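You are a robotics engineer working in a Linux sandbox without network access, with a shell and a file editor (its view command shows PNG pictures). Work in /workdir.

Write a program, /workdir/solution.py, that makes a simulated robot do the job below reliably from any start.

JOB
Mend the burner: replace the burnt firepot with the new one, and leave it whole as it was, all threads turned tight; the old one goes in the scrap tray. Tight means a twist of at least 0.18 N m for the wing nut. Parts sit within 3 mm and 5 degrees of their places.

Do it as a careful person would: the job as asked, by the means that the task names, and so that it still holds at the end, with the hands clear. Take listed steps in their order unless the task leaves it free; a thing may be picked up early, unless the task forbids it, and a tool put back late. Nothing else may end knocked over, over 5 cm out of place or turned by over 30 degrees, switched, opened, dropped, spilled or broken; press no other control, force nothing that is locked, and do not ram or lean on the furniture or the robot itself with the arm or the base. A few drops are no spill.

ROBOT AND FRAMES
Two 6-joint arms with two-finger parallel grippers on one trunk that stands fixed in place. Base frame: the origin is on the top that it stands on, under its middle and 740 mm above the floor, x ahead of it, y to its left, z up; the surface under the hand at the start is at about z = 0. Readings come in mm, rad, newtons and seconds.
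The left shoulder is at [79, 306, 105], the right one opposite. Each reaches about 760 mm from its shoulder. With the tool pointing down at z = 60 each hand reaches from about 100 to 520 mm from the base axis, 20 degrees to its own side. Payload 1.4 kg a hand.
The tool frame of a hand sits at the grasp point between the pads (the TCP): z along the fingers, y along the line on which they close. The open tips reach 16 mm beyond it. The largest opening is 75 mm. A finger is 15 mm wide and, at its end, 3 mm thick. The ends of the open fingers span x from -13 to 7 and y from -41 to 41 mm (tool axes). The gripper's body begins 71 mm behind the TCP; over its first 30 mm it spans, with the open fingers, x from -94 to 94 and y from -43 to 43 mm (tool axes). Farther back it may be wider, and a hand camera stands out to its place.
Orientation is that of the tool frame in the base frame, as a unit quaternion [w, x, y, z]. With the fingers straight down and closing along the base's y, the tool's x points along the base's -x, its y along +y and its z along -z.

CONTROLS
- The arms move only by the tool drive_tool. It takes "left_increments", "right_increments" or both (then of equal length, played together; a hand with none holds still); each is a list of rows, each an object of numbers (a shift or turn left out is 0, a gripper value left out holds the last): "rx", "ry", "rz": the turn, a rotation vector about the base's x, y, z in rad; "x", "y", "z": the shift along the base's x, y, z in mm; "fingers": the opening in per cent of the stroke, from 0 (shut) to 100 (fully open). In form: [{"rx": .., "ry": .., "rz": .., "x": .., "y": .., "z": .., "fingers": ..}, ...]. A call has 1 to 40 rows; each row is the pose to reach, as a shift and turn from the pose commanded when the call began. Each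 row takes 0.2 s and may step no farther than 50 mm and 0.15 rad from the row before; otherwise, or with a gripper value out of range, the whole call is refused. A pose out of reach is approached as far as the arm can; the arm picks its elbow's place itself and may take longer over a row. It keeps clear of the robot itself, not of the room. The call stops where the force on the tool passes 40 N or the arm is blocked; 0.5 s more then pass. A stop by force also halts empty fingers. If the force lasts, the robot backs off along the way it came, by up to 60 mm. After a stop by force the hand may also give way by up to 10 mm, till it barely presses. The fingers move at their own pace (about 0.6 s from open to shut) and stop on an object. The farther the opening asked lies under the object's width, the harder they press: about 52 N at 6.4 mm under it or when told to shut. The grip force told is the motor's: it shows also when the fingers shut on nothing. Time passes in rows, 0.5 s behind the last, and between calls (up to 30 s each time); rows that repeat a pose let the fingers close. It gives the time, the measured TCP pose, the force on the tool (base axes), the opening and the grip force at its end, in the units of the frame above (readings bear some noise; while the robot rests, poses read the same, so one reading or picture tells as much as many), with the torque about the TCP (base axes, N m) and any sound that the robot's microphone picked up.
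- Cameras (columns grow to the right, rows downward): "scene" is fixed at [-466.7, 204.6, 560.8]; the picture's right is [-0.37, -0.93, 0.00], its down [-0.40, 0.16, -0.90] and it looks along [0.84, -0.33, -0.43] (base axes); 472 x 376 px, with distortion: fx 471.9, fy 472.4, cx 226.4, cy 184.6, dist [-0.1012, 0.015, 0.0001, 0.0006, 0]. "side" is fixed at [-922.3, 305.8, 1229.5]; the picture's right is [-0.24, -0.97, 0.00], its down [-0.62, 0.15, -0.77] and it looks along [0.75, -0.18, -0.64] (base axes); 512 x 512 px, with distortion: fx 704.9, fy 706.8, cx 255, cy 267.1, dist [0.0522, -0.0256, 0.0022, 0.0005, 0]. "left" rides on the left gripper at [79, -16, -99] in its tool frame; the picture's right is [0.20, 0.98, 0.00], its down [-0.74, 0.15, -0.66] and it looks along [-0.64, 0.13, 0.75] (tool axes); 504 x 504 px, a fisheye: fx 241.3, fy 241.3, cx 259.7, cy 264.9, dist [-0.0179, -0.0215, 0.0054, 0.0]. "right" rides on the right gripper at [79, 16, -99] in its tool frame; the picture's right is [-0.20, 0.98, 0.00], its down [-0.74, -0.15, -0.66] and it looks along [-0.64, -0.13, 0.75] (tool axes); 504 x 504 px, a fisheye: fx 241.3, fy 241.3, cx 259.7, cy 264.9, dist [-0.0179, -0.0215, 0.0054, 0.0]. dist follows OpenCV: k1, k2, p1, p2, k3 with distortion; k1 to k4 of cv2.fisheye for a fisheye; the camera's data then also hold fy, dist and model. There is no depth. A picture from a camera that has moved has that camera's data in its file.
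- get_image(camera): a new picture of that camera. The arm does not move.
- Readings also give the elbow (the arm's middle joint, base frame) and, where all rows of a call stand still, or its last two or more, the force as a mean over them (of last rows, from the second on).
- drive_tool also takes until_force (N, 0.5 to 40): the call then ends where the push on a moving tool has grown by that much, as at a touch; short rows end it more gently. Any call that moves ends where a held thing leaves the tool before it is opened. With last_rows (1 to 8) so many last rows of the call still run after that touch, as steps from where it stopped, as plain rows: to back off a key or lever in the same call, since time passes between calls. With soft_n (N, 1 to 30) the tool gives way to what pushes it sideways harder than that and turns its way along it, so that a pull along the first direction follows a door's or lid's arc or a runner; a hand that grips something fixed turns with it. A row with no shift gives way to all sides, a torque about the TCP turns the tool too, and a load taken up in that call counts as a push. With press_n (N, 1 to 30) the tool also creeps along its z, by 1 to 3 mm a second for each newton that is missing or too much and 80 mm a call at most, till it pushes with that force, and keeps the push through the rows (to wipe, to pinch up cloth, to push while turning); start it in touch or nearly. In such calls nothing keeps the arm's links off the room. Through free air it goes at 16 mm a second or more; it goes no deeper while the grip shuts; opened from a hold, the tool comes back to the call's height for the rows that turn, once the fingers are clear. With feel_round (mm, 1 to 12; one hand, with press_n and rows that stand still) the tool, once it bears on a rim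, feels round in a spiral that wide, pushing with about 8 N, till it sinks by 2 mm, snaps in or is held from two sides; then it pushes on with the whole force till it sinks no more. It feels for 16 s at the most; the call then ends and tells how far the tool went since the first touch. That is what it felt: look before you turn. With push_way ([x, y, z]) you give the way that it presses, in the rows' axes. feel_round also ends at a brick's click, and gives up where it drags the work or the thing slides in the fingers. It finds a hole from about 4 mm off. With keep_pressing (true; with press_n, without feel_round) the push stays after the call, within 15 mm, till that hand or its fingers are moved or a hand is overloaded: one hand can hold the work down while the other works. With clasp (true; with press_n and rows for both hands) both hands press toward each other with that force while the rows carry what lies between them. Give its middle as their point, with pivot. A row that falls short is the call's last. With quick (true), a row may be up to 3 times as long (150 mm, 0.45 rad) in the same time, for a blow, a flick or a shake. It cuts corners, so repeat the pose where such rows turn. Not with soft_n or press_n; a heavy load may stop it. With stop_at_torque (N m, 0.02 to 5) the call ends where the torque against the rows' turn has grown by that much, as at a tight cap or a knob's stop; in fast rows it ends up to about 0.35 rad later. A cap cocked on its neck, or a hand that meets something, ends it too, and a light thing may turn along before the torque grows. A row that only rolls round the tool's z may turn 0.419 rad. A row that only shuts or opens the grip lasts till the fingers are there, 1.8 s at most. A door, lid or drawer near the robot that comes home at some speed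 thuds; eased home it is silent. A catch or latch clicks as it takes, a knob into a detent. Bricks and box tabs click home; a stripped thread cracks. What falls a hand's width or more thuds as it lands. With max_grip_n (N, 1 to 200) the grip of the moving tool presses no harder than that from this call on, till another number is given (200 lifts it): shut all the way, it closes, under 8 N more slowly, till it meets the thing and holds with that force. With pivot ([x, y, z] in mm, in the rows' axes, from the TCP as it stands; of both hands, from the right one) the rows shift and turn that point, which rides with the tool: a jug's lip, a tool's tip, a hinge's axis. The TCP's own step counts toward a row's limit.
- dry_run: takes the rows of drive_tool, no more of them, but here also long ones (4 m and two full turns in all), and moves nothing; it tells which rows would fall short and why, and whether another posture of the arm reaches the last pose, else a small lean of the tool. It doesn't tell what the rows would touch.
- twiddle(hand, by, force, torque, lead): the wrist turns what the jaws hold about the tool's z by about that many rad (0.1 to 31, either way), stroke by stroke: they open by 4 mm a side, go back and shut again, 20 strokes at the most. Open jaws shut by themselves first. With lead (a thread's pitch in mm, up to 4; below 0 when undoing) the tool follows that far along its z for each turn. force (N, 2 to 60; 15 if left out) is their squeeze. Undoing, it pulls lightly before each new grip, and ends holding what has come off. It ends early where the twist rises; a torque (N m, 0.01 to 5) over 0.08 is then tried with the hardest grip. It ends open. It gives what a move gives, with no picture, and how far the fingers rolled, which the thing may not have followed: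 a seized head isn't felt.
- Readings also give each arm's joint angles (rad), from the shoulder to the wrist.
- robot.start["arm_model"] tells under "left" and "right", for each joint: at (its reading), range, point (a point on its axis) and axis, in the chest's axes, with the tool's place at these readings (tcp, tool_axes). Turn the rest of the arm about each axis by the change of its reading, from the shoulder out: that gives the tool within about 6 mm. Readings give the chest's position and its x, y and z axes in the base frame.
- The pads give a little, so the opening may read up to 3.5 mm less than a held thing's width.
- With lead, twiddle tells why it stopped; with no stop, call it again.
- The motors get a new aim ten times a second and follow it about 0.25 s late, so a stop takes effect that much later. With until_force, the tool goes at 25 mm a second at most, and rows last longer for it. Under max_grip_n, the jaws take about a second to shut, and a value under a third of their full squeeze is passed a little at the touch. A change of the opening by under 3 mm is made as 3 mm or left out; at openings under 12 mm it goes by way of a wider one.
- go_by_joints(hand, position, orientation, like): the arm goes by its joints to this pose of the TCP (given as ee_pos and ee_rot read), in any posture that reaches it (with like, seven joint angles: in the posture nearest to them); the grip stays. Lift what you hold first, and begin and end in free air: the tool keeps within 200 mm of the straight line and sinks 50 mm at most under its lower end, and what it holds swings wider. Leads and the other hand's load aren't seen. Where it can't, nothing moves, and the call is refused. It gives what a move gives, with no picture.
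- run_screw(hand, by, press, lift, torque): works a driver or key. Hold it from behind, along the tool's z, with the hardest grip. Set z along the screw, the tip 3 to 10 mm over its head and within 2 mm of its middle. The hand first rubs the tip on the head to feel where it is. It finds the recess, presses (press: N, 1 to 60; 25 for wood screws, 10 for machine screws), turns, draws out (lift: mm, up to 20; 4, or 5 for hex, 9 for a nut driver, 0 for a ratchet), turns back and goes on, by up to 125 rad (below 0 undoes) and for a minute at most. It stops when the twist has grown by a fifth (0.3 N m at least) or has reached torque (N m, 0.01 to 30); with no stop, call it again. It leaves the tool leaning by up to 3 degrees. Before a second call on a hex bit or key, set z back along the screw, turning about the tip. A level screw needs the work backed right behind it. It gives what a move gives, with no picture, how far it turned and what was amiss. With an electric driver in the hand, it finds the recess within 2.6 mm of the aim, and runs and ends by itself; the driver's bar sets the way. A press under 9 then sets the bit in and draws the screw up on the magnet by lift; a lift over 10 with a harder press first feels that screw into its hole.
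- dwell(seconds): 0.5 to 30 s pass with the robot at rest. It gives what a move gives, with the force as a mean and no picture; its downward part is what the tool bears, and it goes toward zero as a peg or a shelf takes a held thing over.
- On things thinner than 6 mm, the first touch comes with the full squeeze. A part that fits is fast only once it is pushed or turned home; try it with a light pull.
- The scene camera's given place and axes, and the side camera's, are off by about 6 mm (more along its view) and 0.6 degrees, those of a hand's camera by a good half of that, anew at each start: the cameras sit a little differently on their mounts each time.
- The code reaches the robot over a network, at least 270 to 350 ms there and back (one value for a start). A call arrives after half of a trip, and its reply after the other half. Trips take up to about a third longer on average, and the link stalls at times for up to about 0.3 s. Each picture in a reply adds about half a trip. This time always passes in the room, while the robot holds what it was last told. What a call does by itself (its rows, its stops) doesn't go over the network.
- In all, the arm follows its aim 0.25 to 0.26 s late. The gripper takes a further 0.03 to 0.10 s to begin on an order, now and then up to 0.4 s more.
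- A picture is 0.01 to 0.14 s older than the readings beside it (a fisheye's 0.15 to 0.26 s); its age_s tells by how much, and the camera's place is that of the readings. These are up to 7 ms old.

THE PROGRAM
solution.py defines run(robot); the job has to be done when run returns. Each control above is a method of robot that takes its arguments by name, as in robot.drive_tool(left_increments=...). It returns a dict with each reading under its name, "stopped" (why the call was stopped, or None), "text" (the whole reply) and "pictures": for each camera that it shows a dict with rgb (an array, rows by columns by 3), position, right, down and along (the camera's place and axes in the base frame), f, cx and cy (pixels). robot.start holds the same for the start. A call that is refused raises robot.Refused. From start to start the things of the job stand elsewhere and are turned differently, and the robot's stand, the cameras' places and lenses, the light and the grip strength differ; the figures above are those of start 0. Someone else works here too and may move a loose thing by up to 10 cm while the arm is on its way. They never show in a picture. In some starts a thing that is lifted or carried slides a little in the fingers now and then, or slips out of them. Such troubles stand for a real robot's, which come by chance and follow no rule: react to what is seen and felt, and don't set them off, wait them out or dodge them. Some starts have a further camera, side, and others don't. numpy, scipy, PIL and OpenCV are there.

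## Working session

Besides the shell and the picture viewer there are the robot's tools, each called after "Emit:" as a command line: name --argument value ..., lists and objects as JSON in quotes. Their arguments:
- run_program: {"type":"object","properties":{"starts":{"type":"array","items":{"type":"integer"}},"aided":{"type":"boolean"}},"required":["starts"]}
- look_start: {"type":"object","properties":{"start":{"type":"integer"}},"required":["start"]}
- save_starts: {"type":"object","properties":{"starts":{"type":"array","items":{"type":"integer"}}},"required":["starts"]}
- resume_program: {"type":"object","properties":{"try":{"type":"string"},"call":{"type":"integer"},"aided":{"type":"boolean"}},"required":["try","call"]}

Start 0 reads:
t: 0.0
left_ee_pos: [377.9, 411.4, 123.3]
left_ee_rot: [-0.001, 0.0, 1.0, 0.004]
left_force: [-0.2, 0.3, -0.1]
left_ft_torque: [-0.01, -0.02, -0.01]
left_finger_gap: 75.0
left_grasp_force: 0.2
left_joint angles: [-0.295, 0.415, 0.0, 1.328, 1.396, 1.578, -0.295]
left_elbow: [181.0, 336.9, 347.1]
right_ee_pos: [396.5, -295.4, 124.6]
right_ee_rot: [-0.01, 0.0, 1.0, 0.004]
right_force: [0.0, 0.9, 0.2]
right_ft_torque: [-0.03, -0.02, 0.01]
right_finger_gap: 75.0
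right_grasp_force: 0.0
right_joint angles: [0.009, 0.445, 0.0, 1.285, 1.431, 1.562, 0.007]
right_elbow: [194.1, -299.1, 343.0]
chest position: [0.1, 0.1, 105.0]
chest axes: [[1.0, 0.0, 0.0], [0.0, 1.0, 0.0], [0.0, 0.0, 1.0]]
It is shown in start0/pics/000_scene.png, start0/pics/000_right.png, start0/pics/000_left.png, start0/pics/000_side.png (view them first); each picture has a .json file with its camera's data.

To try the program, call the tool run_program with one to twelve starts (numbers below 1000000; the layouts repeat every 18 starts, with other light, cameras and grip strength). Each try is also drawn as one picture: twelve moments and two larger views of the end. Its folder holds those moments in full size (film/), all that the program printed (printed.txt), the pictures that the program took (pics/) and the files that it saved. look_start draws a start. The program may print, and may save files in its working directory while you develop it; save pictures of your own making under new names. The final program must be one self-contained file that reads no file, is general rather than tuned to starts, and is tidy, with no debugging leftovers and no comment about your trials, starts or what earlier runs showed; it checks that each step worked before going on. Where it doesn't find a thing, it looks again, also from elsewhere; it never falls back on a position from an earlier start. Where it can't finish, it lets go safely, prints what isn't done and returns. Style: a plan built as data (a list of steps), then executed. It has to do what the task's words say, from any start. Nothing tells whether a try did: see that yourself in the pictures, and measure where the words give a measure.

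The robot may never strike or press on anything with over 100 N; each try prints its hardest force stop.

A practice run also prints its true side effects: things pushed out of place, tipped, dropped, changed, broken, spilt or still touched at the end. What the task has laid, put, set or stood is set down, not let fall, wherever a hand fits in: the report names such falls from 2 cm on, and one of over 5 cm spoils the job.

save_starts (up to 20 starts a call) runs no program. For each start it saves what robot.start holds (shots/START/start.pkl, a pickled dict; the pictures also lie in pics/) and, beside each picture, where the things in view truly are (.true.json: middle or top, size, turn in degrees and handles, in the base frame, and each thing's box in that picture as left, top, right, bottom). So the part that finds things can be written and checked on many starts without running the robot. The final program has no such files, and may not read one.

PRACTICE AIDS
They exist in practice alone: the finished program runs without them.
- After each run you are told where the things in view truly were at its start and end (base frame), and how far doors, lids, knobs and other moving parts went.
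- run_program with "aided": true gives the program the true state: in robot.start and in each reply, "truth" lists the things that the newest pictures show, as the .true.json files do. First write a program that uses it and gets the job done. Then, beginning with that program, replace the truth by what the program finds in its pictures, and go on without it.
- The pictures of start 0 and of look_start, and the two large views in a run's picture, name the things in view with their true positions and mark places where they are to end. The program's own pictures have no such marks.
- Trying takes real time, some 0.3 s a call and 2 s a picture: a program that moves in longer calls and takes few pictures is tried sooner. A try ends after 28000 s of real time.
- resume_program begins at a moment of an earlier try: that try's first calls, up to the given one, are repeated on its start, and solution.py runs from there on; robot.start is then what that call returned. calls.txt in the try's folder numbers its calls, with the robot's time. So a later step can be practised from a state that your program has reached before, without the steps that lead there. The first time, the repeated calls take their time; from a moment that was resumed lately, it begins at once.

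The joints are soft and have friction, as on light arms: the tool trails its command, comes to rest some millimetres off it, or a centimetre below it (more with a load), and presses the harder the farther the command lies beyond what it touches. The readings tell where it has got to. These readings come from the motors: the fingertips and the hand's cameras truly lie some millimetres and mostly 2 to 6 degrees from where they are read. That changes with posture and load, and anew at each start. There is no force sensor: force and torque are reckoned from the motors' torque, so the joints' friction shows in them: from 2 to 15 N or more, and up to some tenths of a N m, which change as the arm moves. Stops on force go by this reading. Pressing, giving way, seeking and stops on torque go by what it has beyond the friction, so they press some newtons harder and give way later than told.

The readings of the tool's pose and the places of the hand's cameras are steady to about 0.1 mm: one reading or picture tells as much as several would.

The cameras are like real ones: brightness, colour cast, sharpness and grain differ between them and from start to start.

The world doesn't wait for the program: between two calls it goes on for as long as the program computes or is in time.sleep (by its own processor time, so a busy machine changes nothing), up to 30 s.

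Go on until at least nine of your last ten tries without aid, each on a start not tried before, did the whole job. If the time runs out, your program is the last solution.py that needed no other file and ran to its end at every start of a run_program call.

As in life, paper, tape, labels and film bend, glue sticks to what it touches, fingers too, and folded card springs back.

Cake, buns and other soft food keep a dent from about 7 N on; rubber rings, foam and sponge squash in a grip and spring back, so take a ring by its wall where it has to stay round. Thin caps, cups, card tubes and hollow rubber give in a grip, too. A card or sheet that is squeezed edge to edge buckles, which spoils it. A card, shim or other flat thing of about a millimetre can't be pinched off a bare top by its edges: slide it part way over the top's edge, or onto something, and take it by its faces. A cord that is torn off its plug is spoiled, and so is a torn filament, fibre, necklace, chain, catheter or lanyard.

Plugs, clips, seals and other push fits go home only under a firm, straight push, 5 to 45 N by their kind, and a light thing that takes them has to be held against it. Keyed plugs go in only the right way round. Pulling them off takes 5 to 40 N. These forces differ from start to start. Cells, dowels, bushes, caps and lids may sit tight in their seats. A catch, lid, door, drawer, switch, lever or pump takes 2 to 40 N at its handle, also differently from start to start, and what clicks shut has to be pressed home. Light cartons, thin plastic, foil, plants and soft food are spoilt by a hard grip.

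```bash
cd /workdir; ls -laR . | head -50; cat start0/pics/*.json; nproc; python3 -c "import cv2, scipy, numpy; print(cv2.__version__, scipy.__version__, numpy.__version__)"
```

```text
.:
total 16
drwxr-xr-x  4 agent agent 4096 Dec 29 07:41 .
drwxr-xr-x 22 root  root  4096 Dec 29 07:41 ..
drwxr-xr-x  2 agent agent 4096 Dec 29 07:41 pics
drwxr-xr-x  3 agent agent 4096 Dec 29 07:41 start0

./pics:
total 8
drwxr-xr-x 2 agent agent 4096 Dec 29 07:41 .
drwxr-xr-x 4 agent agent 4096 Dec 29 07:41 ..

./start0:
total 12
drwxr-xr-x 3 agent agent 4096 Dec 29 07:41 .
drwxr-xr-x 4 agent agent 4096 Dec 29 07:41 ..
drwxr-xr-x 2 agent agent 4096 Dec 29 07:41 pics

./start0/pics:
total 1396
drwxr-xr-x 2 agent agent   4096 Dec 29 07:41 .
drwxr-xr-x 3 agent agent   4096 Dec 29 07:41 ..
-rw-r--r-- 1 agent agent    269 Jan  1  1970 000_left.json
-rw-r--r-- 1 agent agent 360240 Jan  1  1970 000_left.png
-rw-r--r-- 1 agent agent    271 Jan  1  1970 000_right.json
-rw-r--r-- 1 agent agent 320625 Jan  1  1970 000_right.png
-rw-r--r-- 1 agent agent    271 Jan  1  1970 000_scene.json
-rw-r--r-- 1 agent agent 281272 Jan  1  1970 000_scene.png
-rw-r--r-- 1 agent agent    274 Jan  1  1970 000_side.json
-rw-r--r-- 1 agent agent 436575 Jan  1  1970 000_side.png
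{"position": [298.0, 395.0, 222.3], "right": [-0.2026, 0.9792, 0.0078], "down": [0.7394, 0.1477, 0.6569], "along": [0.6421, 0.1389, -0.7539], "f": 241.3, "cx": 259.7, "cy": 264.9, "fy": 241.3, "dist": [-0.0179, -0.0215, 0.0054, 0.0], "model": "fisheye", "age_s": 0.183}{"position": [320.3, -279.9, 225.4], "right": [0.2022, 0.9793, 0.0054], "down": [0.7511, -0.1586, 0.6409], "along": [0.6285, -0.1256, -0.7676], "f": 241.3, "cx": 259.7, "cy": 264.9, "fy": 241.3, "dist": [-0.0179, -0.0215, 0.0054, 0.0], "model": "fisheye", "age_s": 0.209}{"position": [-466.7, 204.6, 560.8], "right": [-0.3676, -0.93, 0.0], "down": [-0.3987, 0.1576, -0.9034], "along": [0.8402, -0.3321, -0.4287], "f": 471.9, "cx": 226.4, "cy": 184.6, "fy": 472.4, "dist": [-0.1012, 0.015, 0.0001, 0.0006, 0], "model": "radial", "age_s": 0.09}{"position": [-922.3, 305.8, 1229.5], "right": [-0.2355, -0.9719, 0.0], "down": [-0.62, 0.1502, -0.7701], "along": [0.7485, -0.1814, -0.6379], "f": 704.9, "cx": 255.0, "cy": 267.1, "fy": 706.8, "dist": [0.0522, -0.0256, 0.0022, 0.0005, 0], "model": "radial", "age_s": 0.046}2
4.12.0 1.16.1 2.3.5
```

View /workdir/start0/pics/000_scene.png

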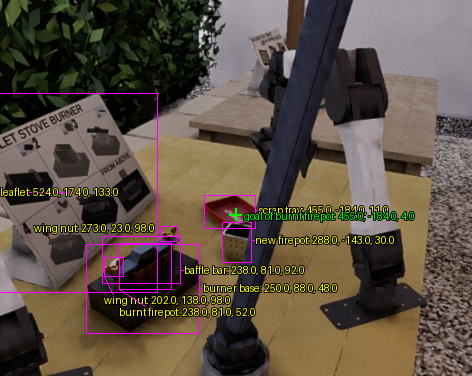

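View /workdir/start0/pics/000_right.png

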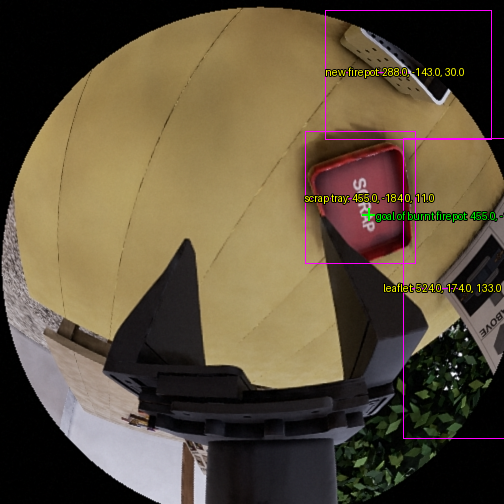

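View /workdir/start0/pics/000_left.png

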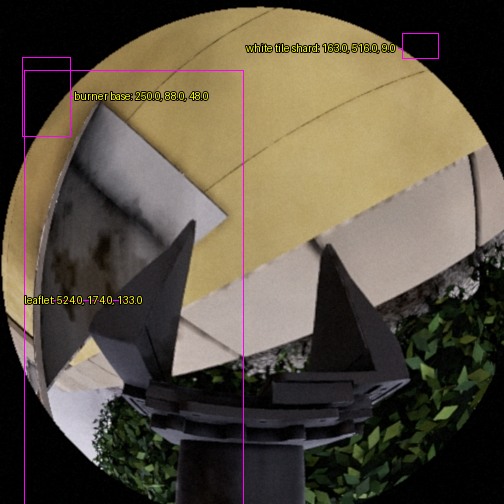

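View /workdir/start0/pics/000_side.png

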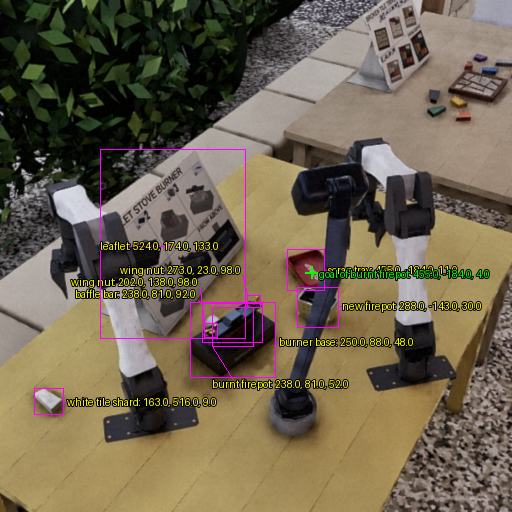

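Emit:
save_starts --starts '[0,1,2,3,4,5,6,7,8,9,10,11,12,13,14,15,16,17]'

```text
shots/0: start.pkl, pics/000_scene.true.json, pics/000_right.true.json, pics/000_left.true.json, pics/000_side.true.json
shots/1: start.pkl, pics/000_scene.true.json, pics/000_right.true.json, pics/000_left.true.json, pics/000_side.true.json
shots/2: start.pkl, pics/000_scene.true.json, pics/000_right.true.json, pics/000_left.true.json, pics/000_side.true.json
shots/3: start.pkl, pics/000_scene.true.json, pics/000_right.true.json, pics/000_left.true.json, pics/000_side.true.json
shots/4: start.pkl, pics/000_scene.true.json, pics/000_right.true.json, pics/000_left.true.json, pics/000_side.true.json
shots/5: start.pkl, pics/000_scene.true.json, pics/000_right.true.json, pics/000_left.true.json, pics/000_side.true.json
shots/6: start.pkl, pics/000_scene.true.json, pics/000_right.true.json, pics/000_left.true.json, pics/000_side.true.json
shots/7: start.pkl, pics/000_scene.true.json, pics/000_right.true.json, pics/000_left.true.json, pics/000_side.true.json
shots/8: start.pkl, pics/000_scene.true.json, pics/000_right.true.json, pics/000_left.true.json, pics/000_side.true.json
shots/9: start.pkl, pics/000_scene.true.json, pics/000_right.true.json, pics/000_left.true.json, pics/000_side.true.json
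shots/10: start.pkl, pics/000_scene.true.json, pics/000_right.true.json, pics/000_left.true.json, pics/000_side.true.json
shots/11: start.pkl, pics/000_scene.true.json, pics/000_right.true.json, pics/000_left.true.json, pics/000_side.true.json
shots/12: start.pkl, pics/000_scene.true.json, pics/000_right.true.json, pics/000_left.true.json, pics/000_side.true.json
shots/13: start.pkl, pics/000_scene.true.json, pics/000_right.true.json, pics/000_left.true.json, pics/000_side.true.json
shots/14: start.pkl, pics/000_scene.true.json, pics/000_right.true.json, pics/000_left.true.json, pics/000_side.true.json
shots/15: start.pkl, pics/000_scene.true.json, pics/000_right.true.json, pics/000_left.true.json, pics/000_side.true.json
shots/16: start.pkl, pics/000_scene.true.json, pics/000_right.true.json, pics/000_left.true.json, pics/000_side.true.json
start 17: the simulator could not run this start; take another
```

```bash
cd /workdir; ls -R shots/0; cat shots/0/pics/000_scene.true.json; echo; cat shots/0/pics/000_side.true.json; python3 -c "
import pickle
d=pickle.load(open('shots/0/start.pkl','rb'))
for k,v in d.items():
    if k=='pictures':
        for c,p in v.items(): print(c,{a:(b if a!='rgb' else b.shape) for a,b in p.items()})
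    else: print(k,repr(v))
"
```

```text
shots/0:
pics
start.pkl

shots/0/pics:
000_left.json
000_left.png
000_left.true.json
000_right.json
000_right.png
000_right.true.json
000_scene.json
000_scene.png
000_scene.true.json
000_side.json
000_side.png
000_side.true.json
{"time_s": 0.0, "things": [{"name": "burner base", "centre": [250.0, 88.0, 48.0], "size": [180.0, 134.0, 95.0], "yaw": -58.0, "tilt": 0, "foot_top_z": [0.0, 95.0], "box": [86, 244, 199, 333]}, {"name": "new firepot", "centre": [288.0, -143.0, 30.0], "size": [90.0, 54.0, 60.0], "yaw": 48.0, "tilt": 0, "foot_top_z": [0.0, 60.0], "box": [222, 222, 251, 262]}, {"name": "baffle bar", "centre": [238.0, 81.0, 92.0], "size": [164.0, 28.0, 20.0], "yaw": -58.0, "tilt": 0, "foot_top_z": [82.0, 102.0], "box": [102, 236, 180, 283]}, {"name": "wing nut", "centre": [202.0, 138.0, 98.0], "size": [38.0, 15.0, 22.0], "yaw": -58.0, "tilt": 0, "foot_top_z": [87.0, 109.0], "box": [104, 257, 123, 276]}, {"name": "wing nut", "centre": [273.0, 23.0, 98.0], "size": [38.0, 15.0, 22.0], "yaw": -58.0, "tilt": 0, "foot_top_z": [87.0, 109.0], "box": [161, 226, 177, 241]}, {"name": "burnt firepot", "centre": [238.0, 81.0, 52.0], "size": [90.0, 54.0, 60.0], "yaw": -58.0, "tilt": 0, "foot_top_z": [22.0, 82.0], "box": [119, 243, 171, 289]}, {"name": "scrap tray", "top": [455.0, -184.0, 4.0], "size": [124.0, 94.0], "yaw": 11.0}, {"name": "scrap tray", "centre": [455.0, -184.0, 11.0], "size": [130.0, 100.0, 22.0], "yaw": 11.0, "tilt": 0, "foot_top_z": [0.0, 22.0], "box": [204, 195, 255, 228]}, {"name": "white tile shard", "centre": [163.0, 516.0, 9.0], "size": [63.0, 33.0, 17.0], "yaw": -136.0, "tilt": 0, "foot_top_z": [0.0, 17.0]}, {"name": "leaflet", "centre": [524.0, 174.0, 133.0], "size": [420.0, 193.0, 265.0], "yaw": -40.0, "tilt": 0,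 "foot_top_z": [0.0, 265.0], "box": [-16, 93, 157, 292]}]}
{"time_s": 0.0, "things": [{"name": "burner base", "centre": [250.0, 88.0, 48.0], "size": [180.0, 134.0, 95.0], "yaw": -58.0, "tilt": 0, "foot_top_z": [0.0, 95.0], "box": [190, 302, 275, 377]}, {"name": "new firepot", "centre": [288.0, -143.0, 30.0], "size": [90.0, 54.0, 60.0], "yaw": 48.0, "tilt": 0, "foot_top_z": [0.0, 60.0], "box": [297, 287, 338, 327]}, {"name": "baffle bar", "centre": [238.0, 81.0, 92.0], "size": [164.0, 28.0, 20.0], "yaw": -58.0, "tilt": 0, "foot_top_z": [82.0, 102.0], "box": [202, 303, 262, 342]}, {"name": "wing nut", "centre": [202.0, 138.0, 98.0], "size": [38.0, 15.0, 22.0], "yaw": -58.0, "tilt": 0, "foot_top_z": [87.0, 109.0], "box": [204, 323, 217, 337]}, {"name": "wing nut", "centre": [273.0, 23.0, 98.0], "size": [38.0, 15.0, 22.0], "yaw": -58.0, "tilt": 0, "foot_top_z": [87.0, 109.0], "box": [247, 295, 260, 307]}, {"name": "burnt firepot", "centre": [238.0, 81.0, 52.0], "size": [90.0, 54.0, 60.0], "yaw": -58.0, "tilt": 0, "foot_top_z": [22.0, 82.0], "box": [212, 307, 253, 346]}, {"name": "scrap tray", "top": [455.0, -184.0, 4.0], "size": [124.0, 94.0], "yaw": 11.0}, {"name": "scrap tray", "centre": [455.0, -184.0, 11.0], "size": [130.0, 100.0, 22.0], "yaw": 11.0, "tilt": 0, "foot_top_z": [0.0, 22.0], "box": [287, 249, 324, 290]}, {"name": "white tile shard", "centre": [163.0, 516.0, 9.0], "size": [63.0, 33.0, 17.0], "yaw": -136.0, "tilt": 0, "foot_top_z": [0.0, 17.0], "box": [34, 388, 63, 414]}, {"name": "leaflet", "centre": [524.0, 174.0, 133.0], "size": [420.0, 193.0, 265.0], "yaw": -40.0, "tilt": 0, "foot_top_z": [0.0, 265.0], "box": [100, 149, 245, 338]}]}stopped None
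text 't: 0.0\nleft_ee_pos: [377.9, 411.4, 123.3]\nleft_ee_rot: [-0.001, 0.0, 1.0, 0.004]\nleft_force: [-0.2, 0.3, -0.1]\nleft_ft_torque: [-0.01, -0.02, -0.01]\nleft_finger_gap: 75.0\nleft_grasp_force: 0.2\nleft_joint angles: [-0.295, 0.415, 0.0, 1.328, 1.396, 1.578, -0.295]\nleft_elbow: [181.0, 336.9, 347.1]\nright_ee_pos: [396.5, -295.4, 124.6]\nright_ee_rot: [-0.01, 0.0, 1.0, 0.004]\nright_force: [0.0, 0.9, 0.2]\nright_ft_torque: [-0.03, -0.02, 0.01]\nright_finger_gap: 75.0\nright_grasp_force: 0.0\nright_joint angles: [0.009, 0.445, 0.0, 1.285, 1.431, 1.562, 0.007]\nright_elbow: [194.1, -299.1, 343.0]\nchest position: [0.1, 0.1, 105.0]\nchest axes: [[1.0, 0.0, 0.0], [0.0, 1.0, 0.0], [0.0, 0.0, 1.0]]'
t 0.0
left_ee_pos [377.9, 411.4, 123.3]
left_ee_rot [-0.001, 0.0, 1.0, 0.004]
left_force [-0.2, 0.3, -0.1]
left_ft_torque [-0.01, -0.02, -0.01]
left_finger_gap 75.0
left_grasp_force 0.2
left_joint angles [-0.295, 0.415, 0.0, 1.328, 1.396, 1.578, -0.295]
left_elbow [181.0, 336.9, 347.1]
right_ee_pos [396.5, -295.4, 124.6]
right_ee_rot [-0.01, 0.0, 1.0, 0.004]
right_force [0.0, 0.9, 0.2]
right_ft_torque [-0.03, -0.02, 0.01]
right_finger_gap 75.0
right_grasp_force 0.0
right_joint angles [0.009, 0.445, 0.0, 1.285, 1.431, 1.562, 0.007]
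right_elbow [194.1, -299.1, 343.0]
chest position [0.1, 0.1, 105.0]
chest axes [[1.0, 0.0, 0.0], [0.0, 1.0, 0.0], [0.0, 0.0, 1.0]]
scene {'position': array([-466.7,  204.6,  560.8]), 'right': array([-0.3676, -0.93  ,  0.    ]), 'down': array([-0.3987,  0.1576, -0.9034]), 'along': array([ 0.8402, -0.3321, -0.4287]), 'f': 471.9, 'cx': 226.4, 'cy': 184.6, 'fy': 472.4, 'dist': array([-1.012e-01,  1.500e-02,  1.000e-04,  6.000e-04,  0.000e+00]), 'model': 'radial', 'age_s': 0.09, 'rgb': (376, 472, 3)}
right {'position': array([ 320.3, -279.9,  225.4]), 'right': array([0.2022, 0.9793, 0.0054]), 'down': array([ 0.7511, -0.1586,  0.6409]), 'along': array([ 0.6285, -0.1256, -0.7676]), 'f': 241.3, 'cx': 259.7, 'cy': 264.9, 'fy': 241.3, 'dist': array([-0.0179, -0.0215,  0.0054,  0.    ]), 'model': 'fisheye', 'age_s': 0.209, 'rgb': (504, 504, 3)}
left {'position': array([298. , 395. , 222.3]), 'right': array([-0.2026,  0.9792,  0.0078]), 'down': array([0.7394, 0.1477, 0.6569]), 'along': array([ 0.6421,  0.1389, -0.7539]), 'f': 241.3, 'cx': 259.7, 'cy': 264.9, 'fy': 241.3, 'dist': array([-0.0179, -0.0215,  0.0054,  0.    ]), 'model': 'fisheye', 'age_s': 0.183, 'rgb': (504, 504, 3)}
side {'position': array([-922.3,  305.8, 1229.5]), 'right': array([-0.2355, -0.9719,  0.    ]), 'down': array([-0.62  ,  0.1502, -0.7701]), 'along': array([ 0.7485, -0.1814, -0.6379]), 'f': 704.9, 'cx': 255.0, 'cy': 267.1, 'fy': 706.8, 'dist': array([ 0.0522, -0.0256,  0.0022,  0.0005,  0.    ]), 'model': 'radial', 'age_s': 0.046, 'rgb': (512, 512, 3)}
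arm_model {'left': {'at': [-0.29479, 0.41574, 0.00017, 1.3282, 1.39644, 1.57795, -0.29514], 'range': [[-2.58309, 3.01942], [-1.53589, 2.05949], [0.0, 0.0], [0.03491, 3.05433], [-1.53589, 1.53589], [0.03491, 3.10669], [-2.05949, 2.05949]], 'point': [[60.0, 300.0, -40.9], [79.1, 305.8, 0.0], [79.1, 305.8, 0.0], [181.2, 336.8, 241.5], [422.0, 409.9, 258.4], [459.9, 421.4, 184.5], [422.0, 410.2, 149.1]], 'axis': [[0.0, 0.0, -1.0], [-0.2905, 0.9569, 0.0], [0.0, 0.0, 0.0], [-0.2905, 0.9569, 0.0], [-0.2905, 0.9569, 0.0], [0.9569, 0.2905, 0.0012], [0.0009, -0.0072, 1.0]], 'slides': [False, False, False, False, False, False, False], 'tcp': [377.9, 411.2, 18.2], 'tool_axes': [[-1.0, 0.0003, 0.0009], [0.0003, 1.0, 0.0072], [-0.0009, 0.0072, -1.0]]}, 'right': {'at': [0.00838, 0.44523, 0.0, 1.28404, 1.43065, 1.5619, 0.00768], 'range': [[-2.58309, 3.01942], [-1.53589, 2.05949], [0.0, 0.0], [0.03491, 3.05433], [-1.53589, 1.53589], [0.03491, 3.10669], [-2.05949, 2.05949]], 'point': [[60.0, -300.0, -40.9], [80.0, -299.8, 0.0], [80.0, -299.8, 0.0], [193.7, -298.9, 238.3], [445.1, -296.8, 258.9], [483.2, -296.5, 184.2], [443.1, -296.5, 149.6]], 'axis': [[0.0, 0.0, 1.0], [-0.0083, 1.0, 0.0], [0.0, 0.0, 0.0], [-0.0083, 1.0, 0.0], [-0.0083, 1.0, 0.0], [-0.9998, -0.0083, 0.0184], [-0.0184, 0.0087, -0.9998]], 'slides': [False, False, False, False, False, False, False], 'tcp': [396.6, -295.4, 19.5], 'tool_axes': [[-0.9998, -0.0006, 0.0184], [-0.0004, 1.0, 0.0087], [-0.0184, 0.0087, -0.9998]]}}
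```

```bash
cd /workdir; cat > show_truth.py <<'E'
import json,pickle
for s in range(17):
    d=pickle.load(open(f'shots/{s}/start.pkl','rb'))
    print('==',s,list(d['pictures'].keys()) if 'pictures' in d else [k for k in d if isinstance(d[k],dict)], d['left_ee_pos'],d['right_ee_pos'],d['chest position'])
    seen={}
    for c in ['scene','side','left','right']:
        try: t=json.load(open(f'shots/{s}/pics/000_{c}.true.json'))
        except: continue
        for th in t['things']:
            key=(th['name'],str(th.get('centre')))
            seen.setdefault(key,(th,[]))[1].append(c+('' if 'box' in th else '-'))
    for k,(th,cs) in seen.items():
        if 'centre' in th: print('  ',th['name'],th['centre'],th['size'],th['yaw'],th['foot_top_z'],cs)
    p=d['pictures']['scene']; print('   scene',p['position'],p['along'],p['f'],p['rgb'].shape)
E
python3 show_truth.py
```

```text
== 0 ['scene', 'right', 'left', 'side'] [377.9, 411.4, 123.3] [396.5, -295.4, 124.6] [0.1, 0.1, 105.0]
   burner base [250.0, 88.0, 48.0] [180.0, 134.0, 95.0] -58.0 [0.0, 95.0] ['scene', 'side', 'left', 'right-']
   new firepot [288.0, -143.0, 30.0] [90.0, 54.0, 60.0] 48.0 [0.0, 60.0] ['scene', 'side', 'left-', 'right']
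   baffle bar [238.0, 81.0, 92.0] [164.0, 28.0, 20.0] -58.0 [82.0, 102.0] ['scene', 'side', 'left-', 'right-']
   wing nut [202.0, 138.0, 98.0] [38.0, 15.0, 22.0] -58.0 [87.0, 109.0] ['scene', 'side', 'left-', 'right-']
   wing nut [273.0, 23.0, 98.0] [38.0, 15.0, 22.0] -58.0 [87.0, 109.0] ['scene', 'side', 'left-', 'right-']
   burnt firepot [238.0, 81.0, 52.0] [90.0, 54.0, 60.0] -58.0 [22.0, 82.0] ['scene', 'side', 'left-', 'right-']
   scrap tray [455.0, -184.0, 11.0] [130.0, 100.0, 22.0] 11.0 [0.0, 22.0] ['scene', 'side', 'left-', 'right']
   white tile shard [163.0, 516.0, 9.0] [63.0, 33.0, 17.0] -136.0 [0.0, 17.0] ['scene-', 'side', 'left', 'right-']
   leaflet [524.0, 174.0, 133.0] [420.0, 193.0, 265.0] -40.0 [0.0, 265.0] ['scene', 'side', 'left', 'right']
   scene [-466.7  204.6  560.8] [ 0.8402 -0.3321 -0.4287] 471.9 (376, 472, 3)
== 1 ['scene', 'right', 'left', 'side'] [396.1, 295.2, 121.0] [397.4, -295.3, 124.0] [0.1, -0.0, 105.0]
   burner base [399.0, 183.0, 48.0] [180.0, 134.0, 95.0] -23.0 [0.0, 95.0] ['scene', 'side', 'left', 'right']
   new firepot [224.0, -56.0, 30.0] [90.0, 54.0, 60.0] 174.0 [0.0, 60.0] ['scene', 'side', 'left-', 'right']
   baffle bar [394.0, 169.0, 92.0] [164.0, 28.0, 20.0] -23.0 [82.0, 102.0] ['scene', 'side', 'left', 'right-']
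   wing nut [331.0, 195.0, 98.0] [38.0, 15.0, 22.0] -23.0 [87.0, 109.0] ['scene', 'side', 'left', 'right-']
   wing nut [456.0, 142.0, 98.0] [38.0, 15.0, 22.0] -23.0 [87.0, 109.0] ['scene', 'side', 'left', 'right-']
   burnt firepot [394.0, 169.0, 52.0] [90.0, 54.0, 60.0] -23.0 [22.0, 82.0] ['scene', 'side', 'left', 'right-']
   scrap tray [430.0, -177.0, 11.0] [130.0, 100.0, 22.0] 64.0 [0.0, 22.0] ['scene', 'side', 'left', 'right']
   leaflet [647.0, 148.0, 133.0] [420.0, 193.0, 265.0] -83.0 [0.0, 265.0] ['scene', 'side', 'left', 'right']
   white tile shard [630.0, 500.0, 9.0] [63.0, 33.0, 17.0] 179.0 [0.0, 17.0] ['scene', 'side', 'left-', 'right-']
   scene [-421.5  961.6  457.3] [ 0.6355 -0.7366 -0.2316] 471.9 (376, 472, 3)
== 2 ['scene', 'right', 'left', 'side'] [397.6, 295.4, 121.1] [396.7, -295.6, 124.1] [-0.2, 0.2, 105.1]
   burner base [303.0, -61.0, 48.0] [180.0, 134.0, 95.0] -68.0 [0.0, 95.0] ['scene', 'side', 'left', 'right']
   new firepot [408.0, -207.0, 30.0] [90.0, 54.0, 60.0] 22.0 [0.0, 60.0] ['scene', 'side', 'left-', 'right']
   baffle bar [289.0, -67.0, 92.0] [164.0, 28.0, 20.0] -68.0 [82.0, 102.0] ['scene', 'side', 'left-', 'right']
   wing nut [263.0, -4.0, 98.0] [38.0, 15.0, 22.0] -68.0 [87.0, 109.0] ['scene', 'side', 'left-', 'right-']
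   wing nut [314.0, -130.0, 98.0] [38.0, 15.0, 22.0] -68.0 [87.0, 109.0] ['scene', 'side', 'left-', 'right']
   burnt firepot [289.0, -67.0, 52.0] [90.0, 54.0, 60.0] -68.0 [22.0, 82.0] ['scene', 'side', 'left-', 'right']
   white tile shard [304.0, 374.0, 9.0] [63.0, 33.0, 17.0] -136.0 [0.0, 17.0] ['scene', 'side', 'left', 'right-']
   leaflet [549.0, 60.0, 133.0] [420.0, 193.0, 265.0] -31.0 [0.0, 265.0] ['scene', 'side', 'left', 'right']
   scrap tray [743.0, -276.0, 11.0] [130.0, 100.0, 22.0] 82.0 [0.0, 22.0] ['scene', 'side', 'left-', 'right']
   scene [-468.  -176.   363.2] [ 0.9795  0.0862 -0.182 ] 413.4 (376, 472, 3)
== 3 ['scene', 'right', 'left', 'side'] [291.2, 378.9, 131.1] [398.3, -295.2, 116.9] [0.2, -0.0, 104.9]
   burner base [313.0, -40.0, 48.0] [180.0, 134.0, 95.0] -64.0 [0.0, 95.0] ['scene', 'side', 'left', 'right']
   new firepot [312.0, -230.0, 30.0] [90.0, 54.0, 60.0] 135.0 [0.0, 60.0] ['scene', 'side', 'left-', 'right']
   baffle bar [300.0, -46.0, 92.0] [164.0, 28.0, 20.0] -64.0 [82.0, 102.0] ['scene', 'side', 'left-', 'right']
   wing nut [270.0, 15.0, 98.0] [38.0, 15.0, 22.0] -64.0 [87.0, 109.0] ['scene', 'side', 'left-', 'right-']
   wing nut [330.0, -107.0, 98.0] [38.0, 15.0, 22.0] -64.0 [87.0, 109.0] ['scene', 'side', 'left-', 'right']
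   burnt firepot [300.0, -46.0, 52.0] [90.0, 54.0, 60.0] -64.0 [22.0, 82.0] ['scene', 'side', 'left-', 'right']
   scrap tray [467.0, -332.0, 11.0] [130.0, 100.0, 22.0] 51.0 [0.0, 22.0] ['scene', 'side', 'left-', 'right']
   white tile shard [127.0, 480.0, 9.0] [63.0, 33.0, 17.0] -136.0 [0.0, 17.0] ['scene', 'side', 'left', 'right-']
   leaflet [444.0, 139.0, 133.0] [420.0, 193.0, 265.0] -47.0 [0.0, 265.0] ['scene', 'side', 'left', 'right']
   scene [-1248.1   240.2   757.8] [ 0.9279 -0.1742 -0.3297] 471.9 (376, 472, 3)
== 4 ['scene', 'right', 'left', 'side'] [387.1, 221.6, 126.8] [396.8, -295.9, 124.4] [-0.1, -0.0, 105.0]
   burner base [175.0, 56.0, 48.0] [180.0, 134.0, 95.0] -35.0 [0.0, 95.0] ['scene', 'side', 'left', 'right-']
   new firepot [366.0, 58.0, 30.0] [90.0, 54.0, 60.0] -60.0 [0.0, 60.0] ['scene', 'side', 'left', 'right']
   baffle bar [167.0, 43.0, 92.0] [164.0, 28.0, 20.0] -35.0 [82.0, 102.0] ['scene', 'side', 'left-', 'right-']
   wing nut [111.0, 82.0, 98.0] [38.0, 15.0, 22.0] -35.0 [87.0, 109.0] ['scene', 'side', 'left-', 'right-']
   wing nut [223.0, 5.0, 98.0] [38.0, 15.0, 22.0] -35.0 [87.0, 109.0] ['scene', 'side', 'left-', 'right-']
   burnt firepot [167.0, 43.0, 52.0] [90.0, 54.0, 60.0] -35.0 [22.0, 82.0] ['scene', 'side', 'left-', 'right-']
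   leaflet [399.0, 327.0, 133.0] [420.0, 193.0, 265.0] -13.0 [0.0, 265.0] ['scene', 'side', 'left', 'right']
   scrap tray [692.0, 88.0, 11.0] [130.0, 100.0, 22.0] 101.0 [0.0, 22.0] ['scene', 'side', 'left', 'right']
   scene [-341.8 -364.7  418.8] [ 0.7986  0.5235 -0.2971] 471.9 (376, 472, 3)
== 5 ['scene', 'right', 'left', 'side'] [297.5, 243.5, 135.6] [396.7, -294.8, 124.4] [-0.0, -0.1, 105.2]
   burner base [392.0, -94.0, 48.0] [180.0, 134.0, 95.0] -32.0 [0.0, 95.0] ['scene', 'side', 'left', 'right']
   new firepot [204.0, 65.0, 30.0] [90.0, 54.0, 60.0] 14.0 [0.0, 60.0] ['scene', 'side', 'left', 'right-']
   baffle bar [385.0, -107.0, 92.0] [164.0, 28.0, 20.0] -32.0 [82.0, 102.0] ['scene', 'side', 'left', 'right']
   wing nut [327.0, -71.0, 98.0] [38.0, 15.0, 22.0] -32.0 [87.0, 109.0] ['scene', 'side', 'left', 'right-']
   wing nut [442.0, -143.0, 98.0] [38.0, 15.0, 22.0] -32.0 [87.0, 109.0] ['scene', 'side', 'left', 'right']
   burnt firepot [385.0, -107.0, 52.0] [90.0, 54.0, 60.0] -32.0 [22.0, 82.0] ['scene', 'side', 'left', 'right']
   scrap tray [454.0, -355.0, 11.0] [130.0, 100.0, 22.0] 51.0 [0.0, 22.0] ['scene', 'side', 'left', 'right']
   leaflet [530.0, 124.0, 133.0] [420.0, 193.0, 265.0] -48.0 [0.0, 265.0] ['scene', 'side', 'left', 'right']
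   white tile shard [127.0, 480.0, 9.0] [63.0, 33.0, 17.0] -136.0 [0.0, 17.0] ['scene-', 'side', 'left', 'right-']
   scene [-320.8  362.   456.6] [ 0.7736 -0.5371 -0.3361] 471.1 (376, 472, 3)
== 6 ['scene', 'right', 'left', 'side'] [397.1, 299.9, 127.9] [396.7, -296.1, 124.5] [0.0, -0.0, 105.0]
   burner base [312.0, -173.0, 48.0] [180.0, 134.0, 95.0] 8.0 [0.0, 95.0] ['scene', 'side', 'left-', 'right']
   new firepot [515.0, -257.0, 30.0] [90.0, 54.0, 60.0] 143.0 [0.0, 60.0] ['scene', 'side', 'left-', 'right']
   baffle bar [314.0, -188.0, 92.0] [164.0, 28.0, 20.0] 8.0 [82.0, 102.0] ['scene', 'side', 'left-', 'right']
   wing nut [247.0, -197.0, 98.0] [38.0, 15.0, 22.0] 8.0 [87.0, 109.0] ['scene', 'side', 'left-', 'right-']
   wing nut [382.0, -178.0, 98.0] [38.0, 15.0, 22.0] 8.0 [87.0, 109.0] ['scene', 'side', 'left-', 'right']
   burnt firepot [314.0, -188.0, 52.0] [90.0, 54.0, 60.0] 8.0 [22.0, 82.0] ['scene', 'side', 'left-', 'right']
   leaflet [480.0, 196.0, 133.0] [420.0, 193.0, 265.0] 16.0 [0.0, 265.0] ['scene', 'side', 'left', 'right']
   scrap tray [612.0, -77.0, 11.0] [130.0, 100.0, 22.0] 131.0 [0.0, 22.0] ['scene', 'side', 'left-', 'right']
   scene [1607.4 -236.4  560.1] [-0.9449  0.0566 -0.3224] 471.9 (376, 472, 3)
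== 7 ['scene', 'right', 'left', 'side'] [289.3, 372.4, 123.8] [393.0, -298.0, 126.4] [-0.1, 0.2, 105.0]
   burner base [251.0, 82.0, 48.0] [180.0, 134.0, 95.0] -92.0 [0.0, 95.0] ['scene', 'side', 'left', 'right']
   new firepot [369.0, -102.0, 30.0] [90.0, 54.0, 60.0] -4.0 [0.0, 60.0] ['scene', 'side', 'left-', 'right']
   baffle bar [236.0, 82.0, 92.0] [164.0, 28.0, 20.0] -92.0 [82.0, 102.0] ['scene', 'side', 'left', 'right-']
   wing nut [238.0, 150.0, 98.0] [38.0, 15.0, 22.0] -92.0 [87.0, 109.0] ['scene', 'side', 'left-', 'right-']
   wing nut [234.0, 14.0, 98.0] [38.0, 15.0, 22.0] -92.0 [87.0, 109.0] ['scene', 'side', 'left-', 'right-']
   burnt firepot [236.0, 82.0, 52.0] [90.0, 54.0, 60.0] -92.0 [22.0, 82.0] ['scene', 'side', 'left', 'right-']
   scrap tray [510.0, -273.0, 11.0] [130.0, 100.0, 22.0] 12.0 [0.0, 22.0] ['scene', 'side', 'left-', 'right']
   white tile shard [163.0, 516.0, 9.0] [63.0, 33.0, 17.0] -136.0 [0.0, 17.0] ['scene', 'side', 'left', 'right-']
   leaflet [548.0, 154.0, 133.0] [420.0, 193.0, 265.0] -38.0 [0.0, 265.0] ['scene', 'side', 'left', 'right']
   scene [-826.6  173.8  569.6] [ 0.939  -0.1589 -0.3051] 471.9 (376, 472, 3)
== 8 ['scene', 'right', 'left', 'side'] [397.7, 295.2, 152.2] [397.4, -295.6, 124.2] [-0.2, -0.0, 105.0]
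   burner base [252.0, -53.0, 48.0] [180.0, 134.0, 95.0] -46.0 [0.0, 95.0] ['scene', 'side', 'left-', 'right']
   new firepot [444.0, 173.0, 30.0] [90.0, 54.0, 60.0] -95.0 [0.0, 60.0] ['scene', 'side', 'left', 'right']
   baffle bar [242.0, -63.0, 92.0] [164.0, 28.0, 20.0] -46.0 [82.0, 102.0] ['scene', 'side', 'left-', 'right']
   wing nut [194.0, -15.0, 98.0] [38.0, 15.0, 22.0] -46.0 [87.0, 109.0] ['scene', 'side', 'left-', 'right-']
   wing nut [289.0, -112.0, 98.0] [38.0, 15.0, 22.0] -46.0 [87.0, 109.0] ['scene', 'side', 'left-', 'right']
   burnt firepot [242.0, -63.0, 52.0] [90.0, 54.0, 60.0] -46.0 [22.0, 82.0] ['scene', 'side', 'left-', 'right']
   leaflet [378.0, 377.0, 133.0] [420.0, 193.0, 265.0] -3.0 [0.0, 265.0] ['scene', 'side', 'left', 'right-']
   scrap tray [471.0, -18.0, 11.0] [130.0, 100.0, 22.0] -67.0 [0.0, 22.0] ['scene', 'side', 'left', 'right']
   scene [-413.8 -251.8  482.9] [ 0.8914  0.2965 -0.3429] 471.9 (376, 472, 3)
== 9 ['scene', 'right', 'left', 'side'] [396.7, 295.0, 121.6] [398.5, -295.6, 124.2] [-0.0, 0.0, 105.0]
   burner base [268.0, -122.0, 48.0] [180.0, 134.0, 95.0] -96.0 [0.0, 95.0] ['scene', 'side', 'left-', 'right']
   new firepot [499.0, -327.0, 30.0] [90.0, 54.0, 60.0] 51.0 [0.0, 60.0] ['scene', 'side', 'left-', 'right']
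   baffle bar [253.0, -120.0, 92.0] [164.0, 28.0, 20.0] -96.0 [82.0, 102.0] ['scene', 'side', 'left-', 'right-']
   wing nut [260.0, -52.0, 98.0] [38.0, 15.0, 22.0] -96.0 [87.0, 109.0] ['scene', 'side', 'left-', 'right-']
   wing nut [246.0, -188.0, 98.0] [38.0, 15.0, 22.0] -96.0 [87.0, 109.0] ['scene', 'side', 'left-', 'right-']
   burnt firepot [253.0, -120.0, 52.0] [90.0, 54.0, 60.0] -96.0 [22.0, 82.0] ['scene', 'side', 'left-', 'right']
   scrap tray [300.0, -335.0, 11.0] [130.0, 100.0, 22.0] -76.0 [0.0, 22.0] ['scene', 'side', 'left-', 'right']
   white tile shard [680.0, 250.0, 9.0] [63.0, 33.0, 17.0] 179.0 [0.0, 17.0] ['scene-', 'side', 'left', 'right']
   leaflet [709.0, -159.0, 133.0] [420.0, 193.0, 265.0] -96.0 [0.0, 265.0] ['scene', 'side', 'left', 'right']
   scene [875.7 491.3 543.3] [-0.5775 -0.685  -0.4442] 462.7 (376, 472, 3)
== 10 ['scene', 'right', 'left', 'side'] [395.8, 295.0, 124.8] [396.8, -295.2, 124.1] [0.1, -0.1, 105.1]
   burner base [272.0, 325.0, 48.0] [180.0, 134.0, 95.0] -90.0 [0.0, 95.0] ['scene', 'side', 'left', 'right-']
   new firepot [408.0, 297.0, 30.0] [90.0, 54.0, 60.0] -112.0 [0.0, 60.0] ['scene', 'side', 'left', 'right-']
   baffle bar [257.0, 326.0, 92.0] [164.0, 28.0, 20.0] -90.0 [82.0, 102.0] ['scene', 'side', 'left', 'right-']
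   wing nut [257.0, 394.0, 98.0] [38.0, 15.0, 22.0] -90.0 [87.0, 109.0] ['scene', 'side', 'left', 'right-']
   wing nut [256.0, 258.0, 98.0] [38.0, 15.0, 22.0] -90.0 [87.0, 109.0] ['scene', 'side', 'left-', 'right-']
   burnt firepot [257.0, 326.0, 52.0] [90.0, 54.0, 60.0] -90.0 [22.0, 82.0] ['scene', 'side', 'left', 'right-']
   leaflet [687.0, 374.0, 133.0] [420.0, 193.0, 265.0] -100.0 [0.0, 265.0] ['scene', 'side', 'left', 'right']
   scrap tray [534.0, -29.0, 11.0] [130.0, 100.0, 22.0] 13.0 [0.0, 22.0] ['scene', 'side', 'left', 'right']
   scene [-160.7  943.   464.5] [ 0.5884 -0.7467 -0.3103] 411.9 (376, 472, 3)
== 11 ['scene', 'right', 'left', 'side'] [386.6, 221.5, 127.5] [396.6, -295.6, 124.0] [0.1, -0.0, 104.9]
   burner base [220.0, 113.0, 48.0] [180.0, 134.0, 95.0] -48.0 [0.0, 95.0] ['scene', 'side', 'left', 'right-']
   new firepot [456.0, -126.0, 30.0] [90.0, 54.0, 60.0] -167.0 [0.0, 60.0] ['scene', 'side', 'left', 'right']
   baffle bar [209.0, 102.0, 92.0] [164.0, 28.0, 20.0] -48.0 [82.0, 102.0] ['scene', 'side', 'left-', 'right-']
   wing nut [163.0, 153.0, 98.0] [38.0, 15.0, 22.0] -48.0 [87.0, 109.0] ['scene', 'side', 'left-', 'right-']
   wing nut [254.0, 52.0, 98.0] [38.0, 15.0, 22.0] -48.0 [87.0, 109.0] ['scene', 'side', 'left-', 'right-']
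   burnt firepot [209.0, 102.0, 52.0] [90.0, 54.0, 60.0] -48.0 [22.0, 82.0] ['scene', 'side', 'left-', 'right-']
   leaflet [419.0, 356.0, 133.0] [420.0, 193.0, 265.0] -1.0 [0.0, 265.0] ['scene', 'side', 'left', 'right']
   scrap tray [610.0, 112.0, 11.0] [130.0, 100.0, 22.0] -20.0 [0.0, 22.0] ['scene', 'side', 'left', 'right']
   scene [1207.3 -304.8  365.8] [-0.922   0.2959 -0.2496] 413.5 (376, 472, 3)
== 12 ['scene', 'right', 'left', 'side'] [396.6, 295.6, 121.3] [397.6, -294.9, 124.5] [0.0, 0.2, 104.8]
   burner base [304.0, -141.0, 48.0] [180.0, 134.0, 95.0] -79.0 [0.0, 95.0] ['scene', 'side', 'left-', 'right']
   new firepot [226.0, -433.0, 30.0] [90.0, 54.0, 60.0] -127.0 [0.0, 60.0] ['scene', 'side', 'left-', 'right']
   baffle bar [289.0, -144.0, 92.0] [164.0, 28.0, 20.0] -79.0 [82.0, 102.0] ['scene', 'side', 'left-', 'right']
   wing nut [276.0, -77.0, 98.0] [38.0, 15.0, 22.0] -79.0 [87.0, 109.0] ['scene', 'side', 'left-', 'right-']
   wing nut [303.0, -211.0, 98.0] [38.0, 15.0, 22.0] -79.0 [87.0, 109.0] ['scene', 'side', 'left-', 'right']
   burnt firepot [289.0, -144.0, 52.0] [90.0, 54.0, 60.0] -79.0 [22.0, 82.0] ['scene', 'side', 'left-', 'right']
   leaflet [650.0, -256.0, 133.0] [420.0, 193.0, 265.0] -79.0 [0.0, 265.0] ['scene', 'side', 'left', 'right']
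   scrap tray [477.0, -562.0, 11.0] [130.0, 100.0, 22.0] -16.0 [0.0, 22.0] ['scene', 'side', 'left-', 'right']
   white tile shard [680.0, 250.0, 9.0] [63.0, 33.0, 17.0] 179.0 [0.0, 17.0] ['scene', 'side-', 'left', 'right']
   scene [ -277.4 -1304.1   530.2] [ 0.476   0.8268 -0.2997] 471.9 (376, 472, 3)
== 13 ['scene', 'right', 'left', 'side'] [297.5, 243.7, 130.6] [398.1, -294.4, 133.0] [0.1, -0.2, 105.1]
   burner base [266.0, 36.0, 48.0] [180.0, 134.0, 95.0] -77.0 [0.0, 95.0] ['scene', 'side', 'left', 'right']
   new firepot [432.0, -92.0, 30.0] [90.0, 54.0, 60.0] 93.0 [0.0, 60.0] ['scene', 'side', 'left', 'right']
   baffle bar [251.0, 32.0, 92.0] [164.0, 28.0, 20.0] -77.0 [82.0, 102.0] ['scene', 'side', 'left', 'right-']
   wing nut [236.0, 99.0, 98.0] [38.0, 15.0, 22.0] -77.0 [87.0, 109.0] ['scene', 'side', 'left', 'right-']
   wing nut [266.0, -34.0, 98.0] [38.0, 15.0, 22.0] -77.0 [87.0, 109.0] ['scene', 'side', 'left-', 'right-']
   burnt firepot [251.0, 32.0, 52.0] [90.0, 54.0, 60.0] -77.0 [22.0, 82.0] ['scene', 'side', 'left', 'right-']
   leaflet [504.0, 208.0, 133.0] [420.0, 193.0, 265.0] -44.0 [0.0, 265.0] ['scene', 'side', 'left', 'right']
   scrap tray [561.0, -341.0, 11.0] [130.0, 100.0, 22.0] 62.0 [0.0, 22.0] ['scene', 'side', 'left', 'right']
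   white tile shard [233.0, 445.0, 9.0] [63.0, 33.0, 17.0] -136.0 [0.0, 17.0] ['scene-', 'side', 'left', 'right-']
   scene [-389.8  208.   421.3] [ 0.9031 -0.3284 -0.2765] 450.0 (376, 472, 3)
== 14 ['scene', 'right', 'left', 'side'] [387.0, 221.2, 137.3] [396.4, -295.1, 124.5] [-0.0, 0.2, 104.9]
   burner base [210.0, -24.0, 48.0] [180.0, 134.0, 95.0] -45.0 [0.0, 95.0] ['scene', 'side', 'left', 'right']
   new firepot [273.0, -203.0, 30.0] [90.0, 54.0, 60.0] 78.0 [0.0, 60.0] ['scene', 'side', 'left-', 'right']
   baffle bar [199.0, -34.0, 92.0] [164.0, 28.0, 20.0] -45.0 [82.0, 102.0] ['scene', 'side', 'left-', 'right-']
   wing nut [152.0, 14.0, 98.0] [38.0, 15.0, 22.0] -45.0 [87.0, 109.0] ['scene', 'side', 'left-', 'right-']
   wing nut [247.0, -83.0, 98.0] [38.0, 15.0, 22.0] -45.0 [87.0, 109.0] ['scene', 'side', 'left-', 'right-']
   burnt firepot [199.0, -34.0, 52.0] [90.0, 54.0, 60.0] -45.0 [22.0, 82.0] ['scene', 'side', 'left-', 'right-']
   leaflet [543.0, 197.0, 133.0] [420.0, 193.0, 265.0] -49.0 [0.0, 265.0] ['scene', 'side', 'left', 'right']
   scrap tray [432.0, -88.0, 11.0] [130.0, 100.0, 22.0] -7.0 [0.0, 22.0] ['scene', 'side', 'left', 'right']
   white tile shard [163.0, 516.0, 9.0] [63.0, 33.0, 17.0] -136.0 [0.0, 17.0] ['scene', 'side-', 'left-', 'right-']
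   scene [1385.8  111.2  608.8] [-0.9172 -0.1893 -0.3507] 471.9 (376, 472, 3)
== 15 ['scene', 'right', 'left', 'side'] [293.9, 244.0, 147.4] [397.2, -295.2, 124.9] [0.1, 0.1, 105.0]
   burner base [235.0, 47.0, 48.0] [180.0, 134.0, 95.0] -93.0 [0.0, 95.0] ['scene', 'side', 'left', 'right']
   new firepot [236.0, -277.0, 30.0] [90.0, 54.0, 60.0] 133.0 [0.0, 60.0] ['scene', 'side', 'left-', 'right']
   baffle bar [220.0, 48.0, 92.0] [164.0, 28.0, 20.0] -93.0 [82.0, 102.0] ['scene', 'side', 'left', 'right-']
   wing nut [223.0, 116.0, 98.0] [38.0, 15.0, 22.0] -93.0 [87.0, 109.0] ['scene', 'side', 'left', 'right-']
   wing nut [217.0, -20.0, 98.0] [38.0, 15.0, 22.0] -93.0 [87.0, 109.0] ['scene', 'side', 'left-', 'right-']
   burnt firepot [220.0, 48.0, 52.0] [90.0, 54.0, 60.0] -93.0 [22.0, 82.0] ['scene', 'side', 'left', 'right-']
   scrap tray [424.0, -283.0, 11.0] [130.0, 100.0, 22.0] 171.0 [0.0, 22.0] ['scene', 'side', 'left', 'right']
   leaflet [528.0, 121.0, 133.0] [420.0, 193.0, 265.0] -43.0 [0.0, 265.0] ['scene', 'side', 'left', 'right']
   white tile shard [163.0, 516.0, 9.0] [63.0, 33.0, 17.0] -136.0 [0.0, 17.0] ['scene', 'side-', 'left', 'right-']
   scene [-898.9  -24.7  592. ] [ 0.9428 -0.0988 -0.3184] 471.9 (376, 472, 3)
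== 16 ['scene', 'right', 'left', 'side'] [395.9, 295.8, 120.1] [397.6, -295.3, 124.2] [-0.0, 0.2, 104.9]
   burner base [324.0, -146.0, 48.0] [180.0, 134.0, 95.0] -81.0 [0.0, 95.0] ['scene', 'side', 'left-', 'right']
   new firepot [352.0, -353.0, 30.0] [90.0, 54.0, 60.0] -116.0 [0.0, 60.0] ['scene', 'side', 'left-', 'right']
   baffle bar [309.0, -148.0, 92.0] [164.0, 28.0, 20.0] -81.0 [82.0, 102.0] ['scene', 'side', 'left-', 'right']
   wing nut [299.0, -81.0, 98.0] [38.0, 15.0, 22.0] -81.0 [87.0, 109.0] ['scene', 'side', 'left-', 'right-']
   wing nut [320.0, -215.0, 98.0] [38.0, 15.0, 22.0] -81.0 [87.0, 109.0] ['scene', 'side', 'left-', 'right']
   burnt firepot [309.0, -148.0, 52.0] [90.0, 54.0, 60.0] -81.0 [22.0, 82.0] ['scene', 'side', 'left-', 'right']
   leaflet [698.0, -225.0, 133.0] [420.0, 193.0, 265.0] -92.0 [0.0, 265.0] ['scene', 'side', 'left', 'right']
   white tile shard [680.0, 250.0, 9.0] [63.0, 33.0, 17.0] 179.0 [0.0, 17.0] ['scene-', 'side-', 'left', 'right']
   scrap tray [338.0, -577.0, 11.0] [130.0, 100.0, 22.0] 23.0 [0.0, 22.0] ['scene', 'side', 'left-', 'right']
   scene [ -317.2 -1707.1   602.9] [ 0.3764  0.8763 -0.3007] 471.9 (376, 472, 3)
```

```bash
cd /workdir; python3 -c "
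import cv2,numpy as np
for cam in ['scene','side']:
    ims=[cv2.imread(f'shots/{s}/pics/000_{cam}.png') for s in range(17)]
    for k in range(3):
        sub=ims[k*6:k*6+6]
        while len(sub)<6: sub.append(np.zeros_like(ims[0]))
        cv2.imwrite(f'pics/m_{cam}_{k}.png',np.vstack([np.hstack(sub[:3]),np.hstack(sub[3:])]))
"
```

```text
(no output)
```

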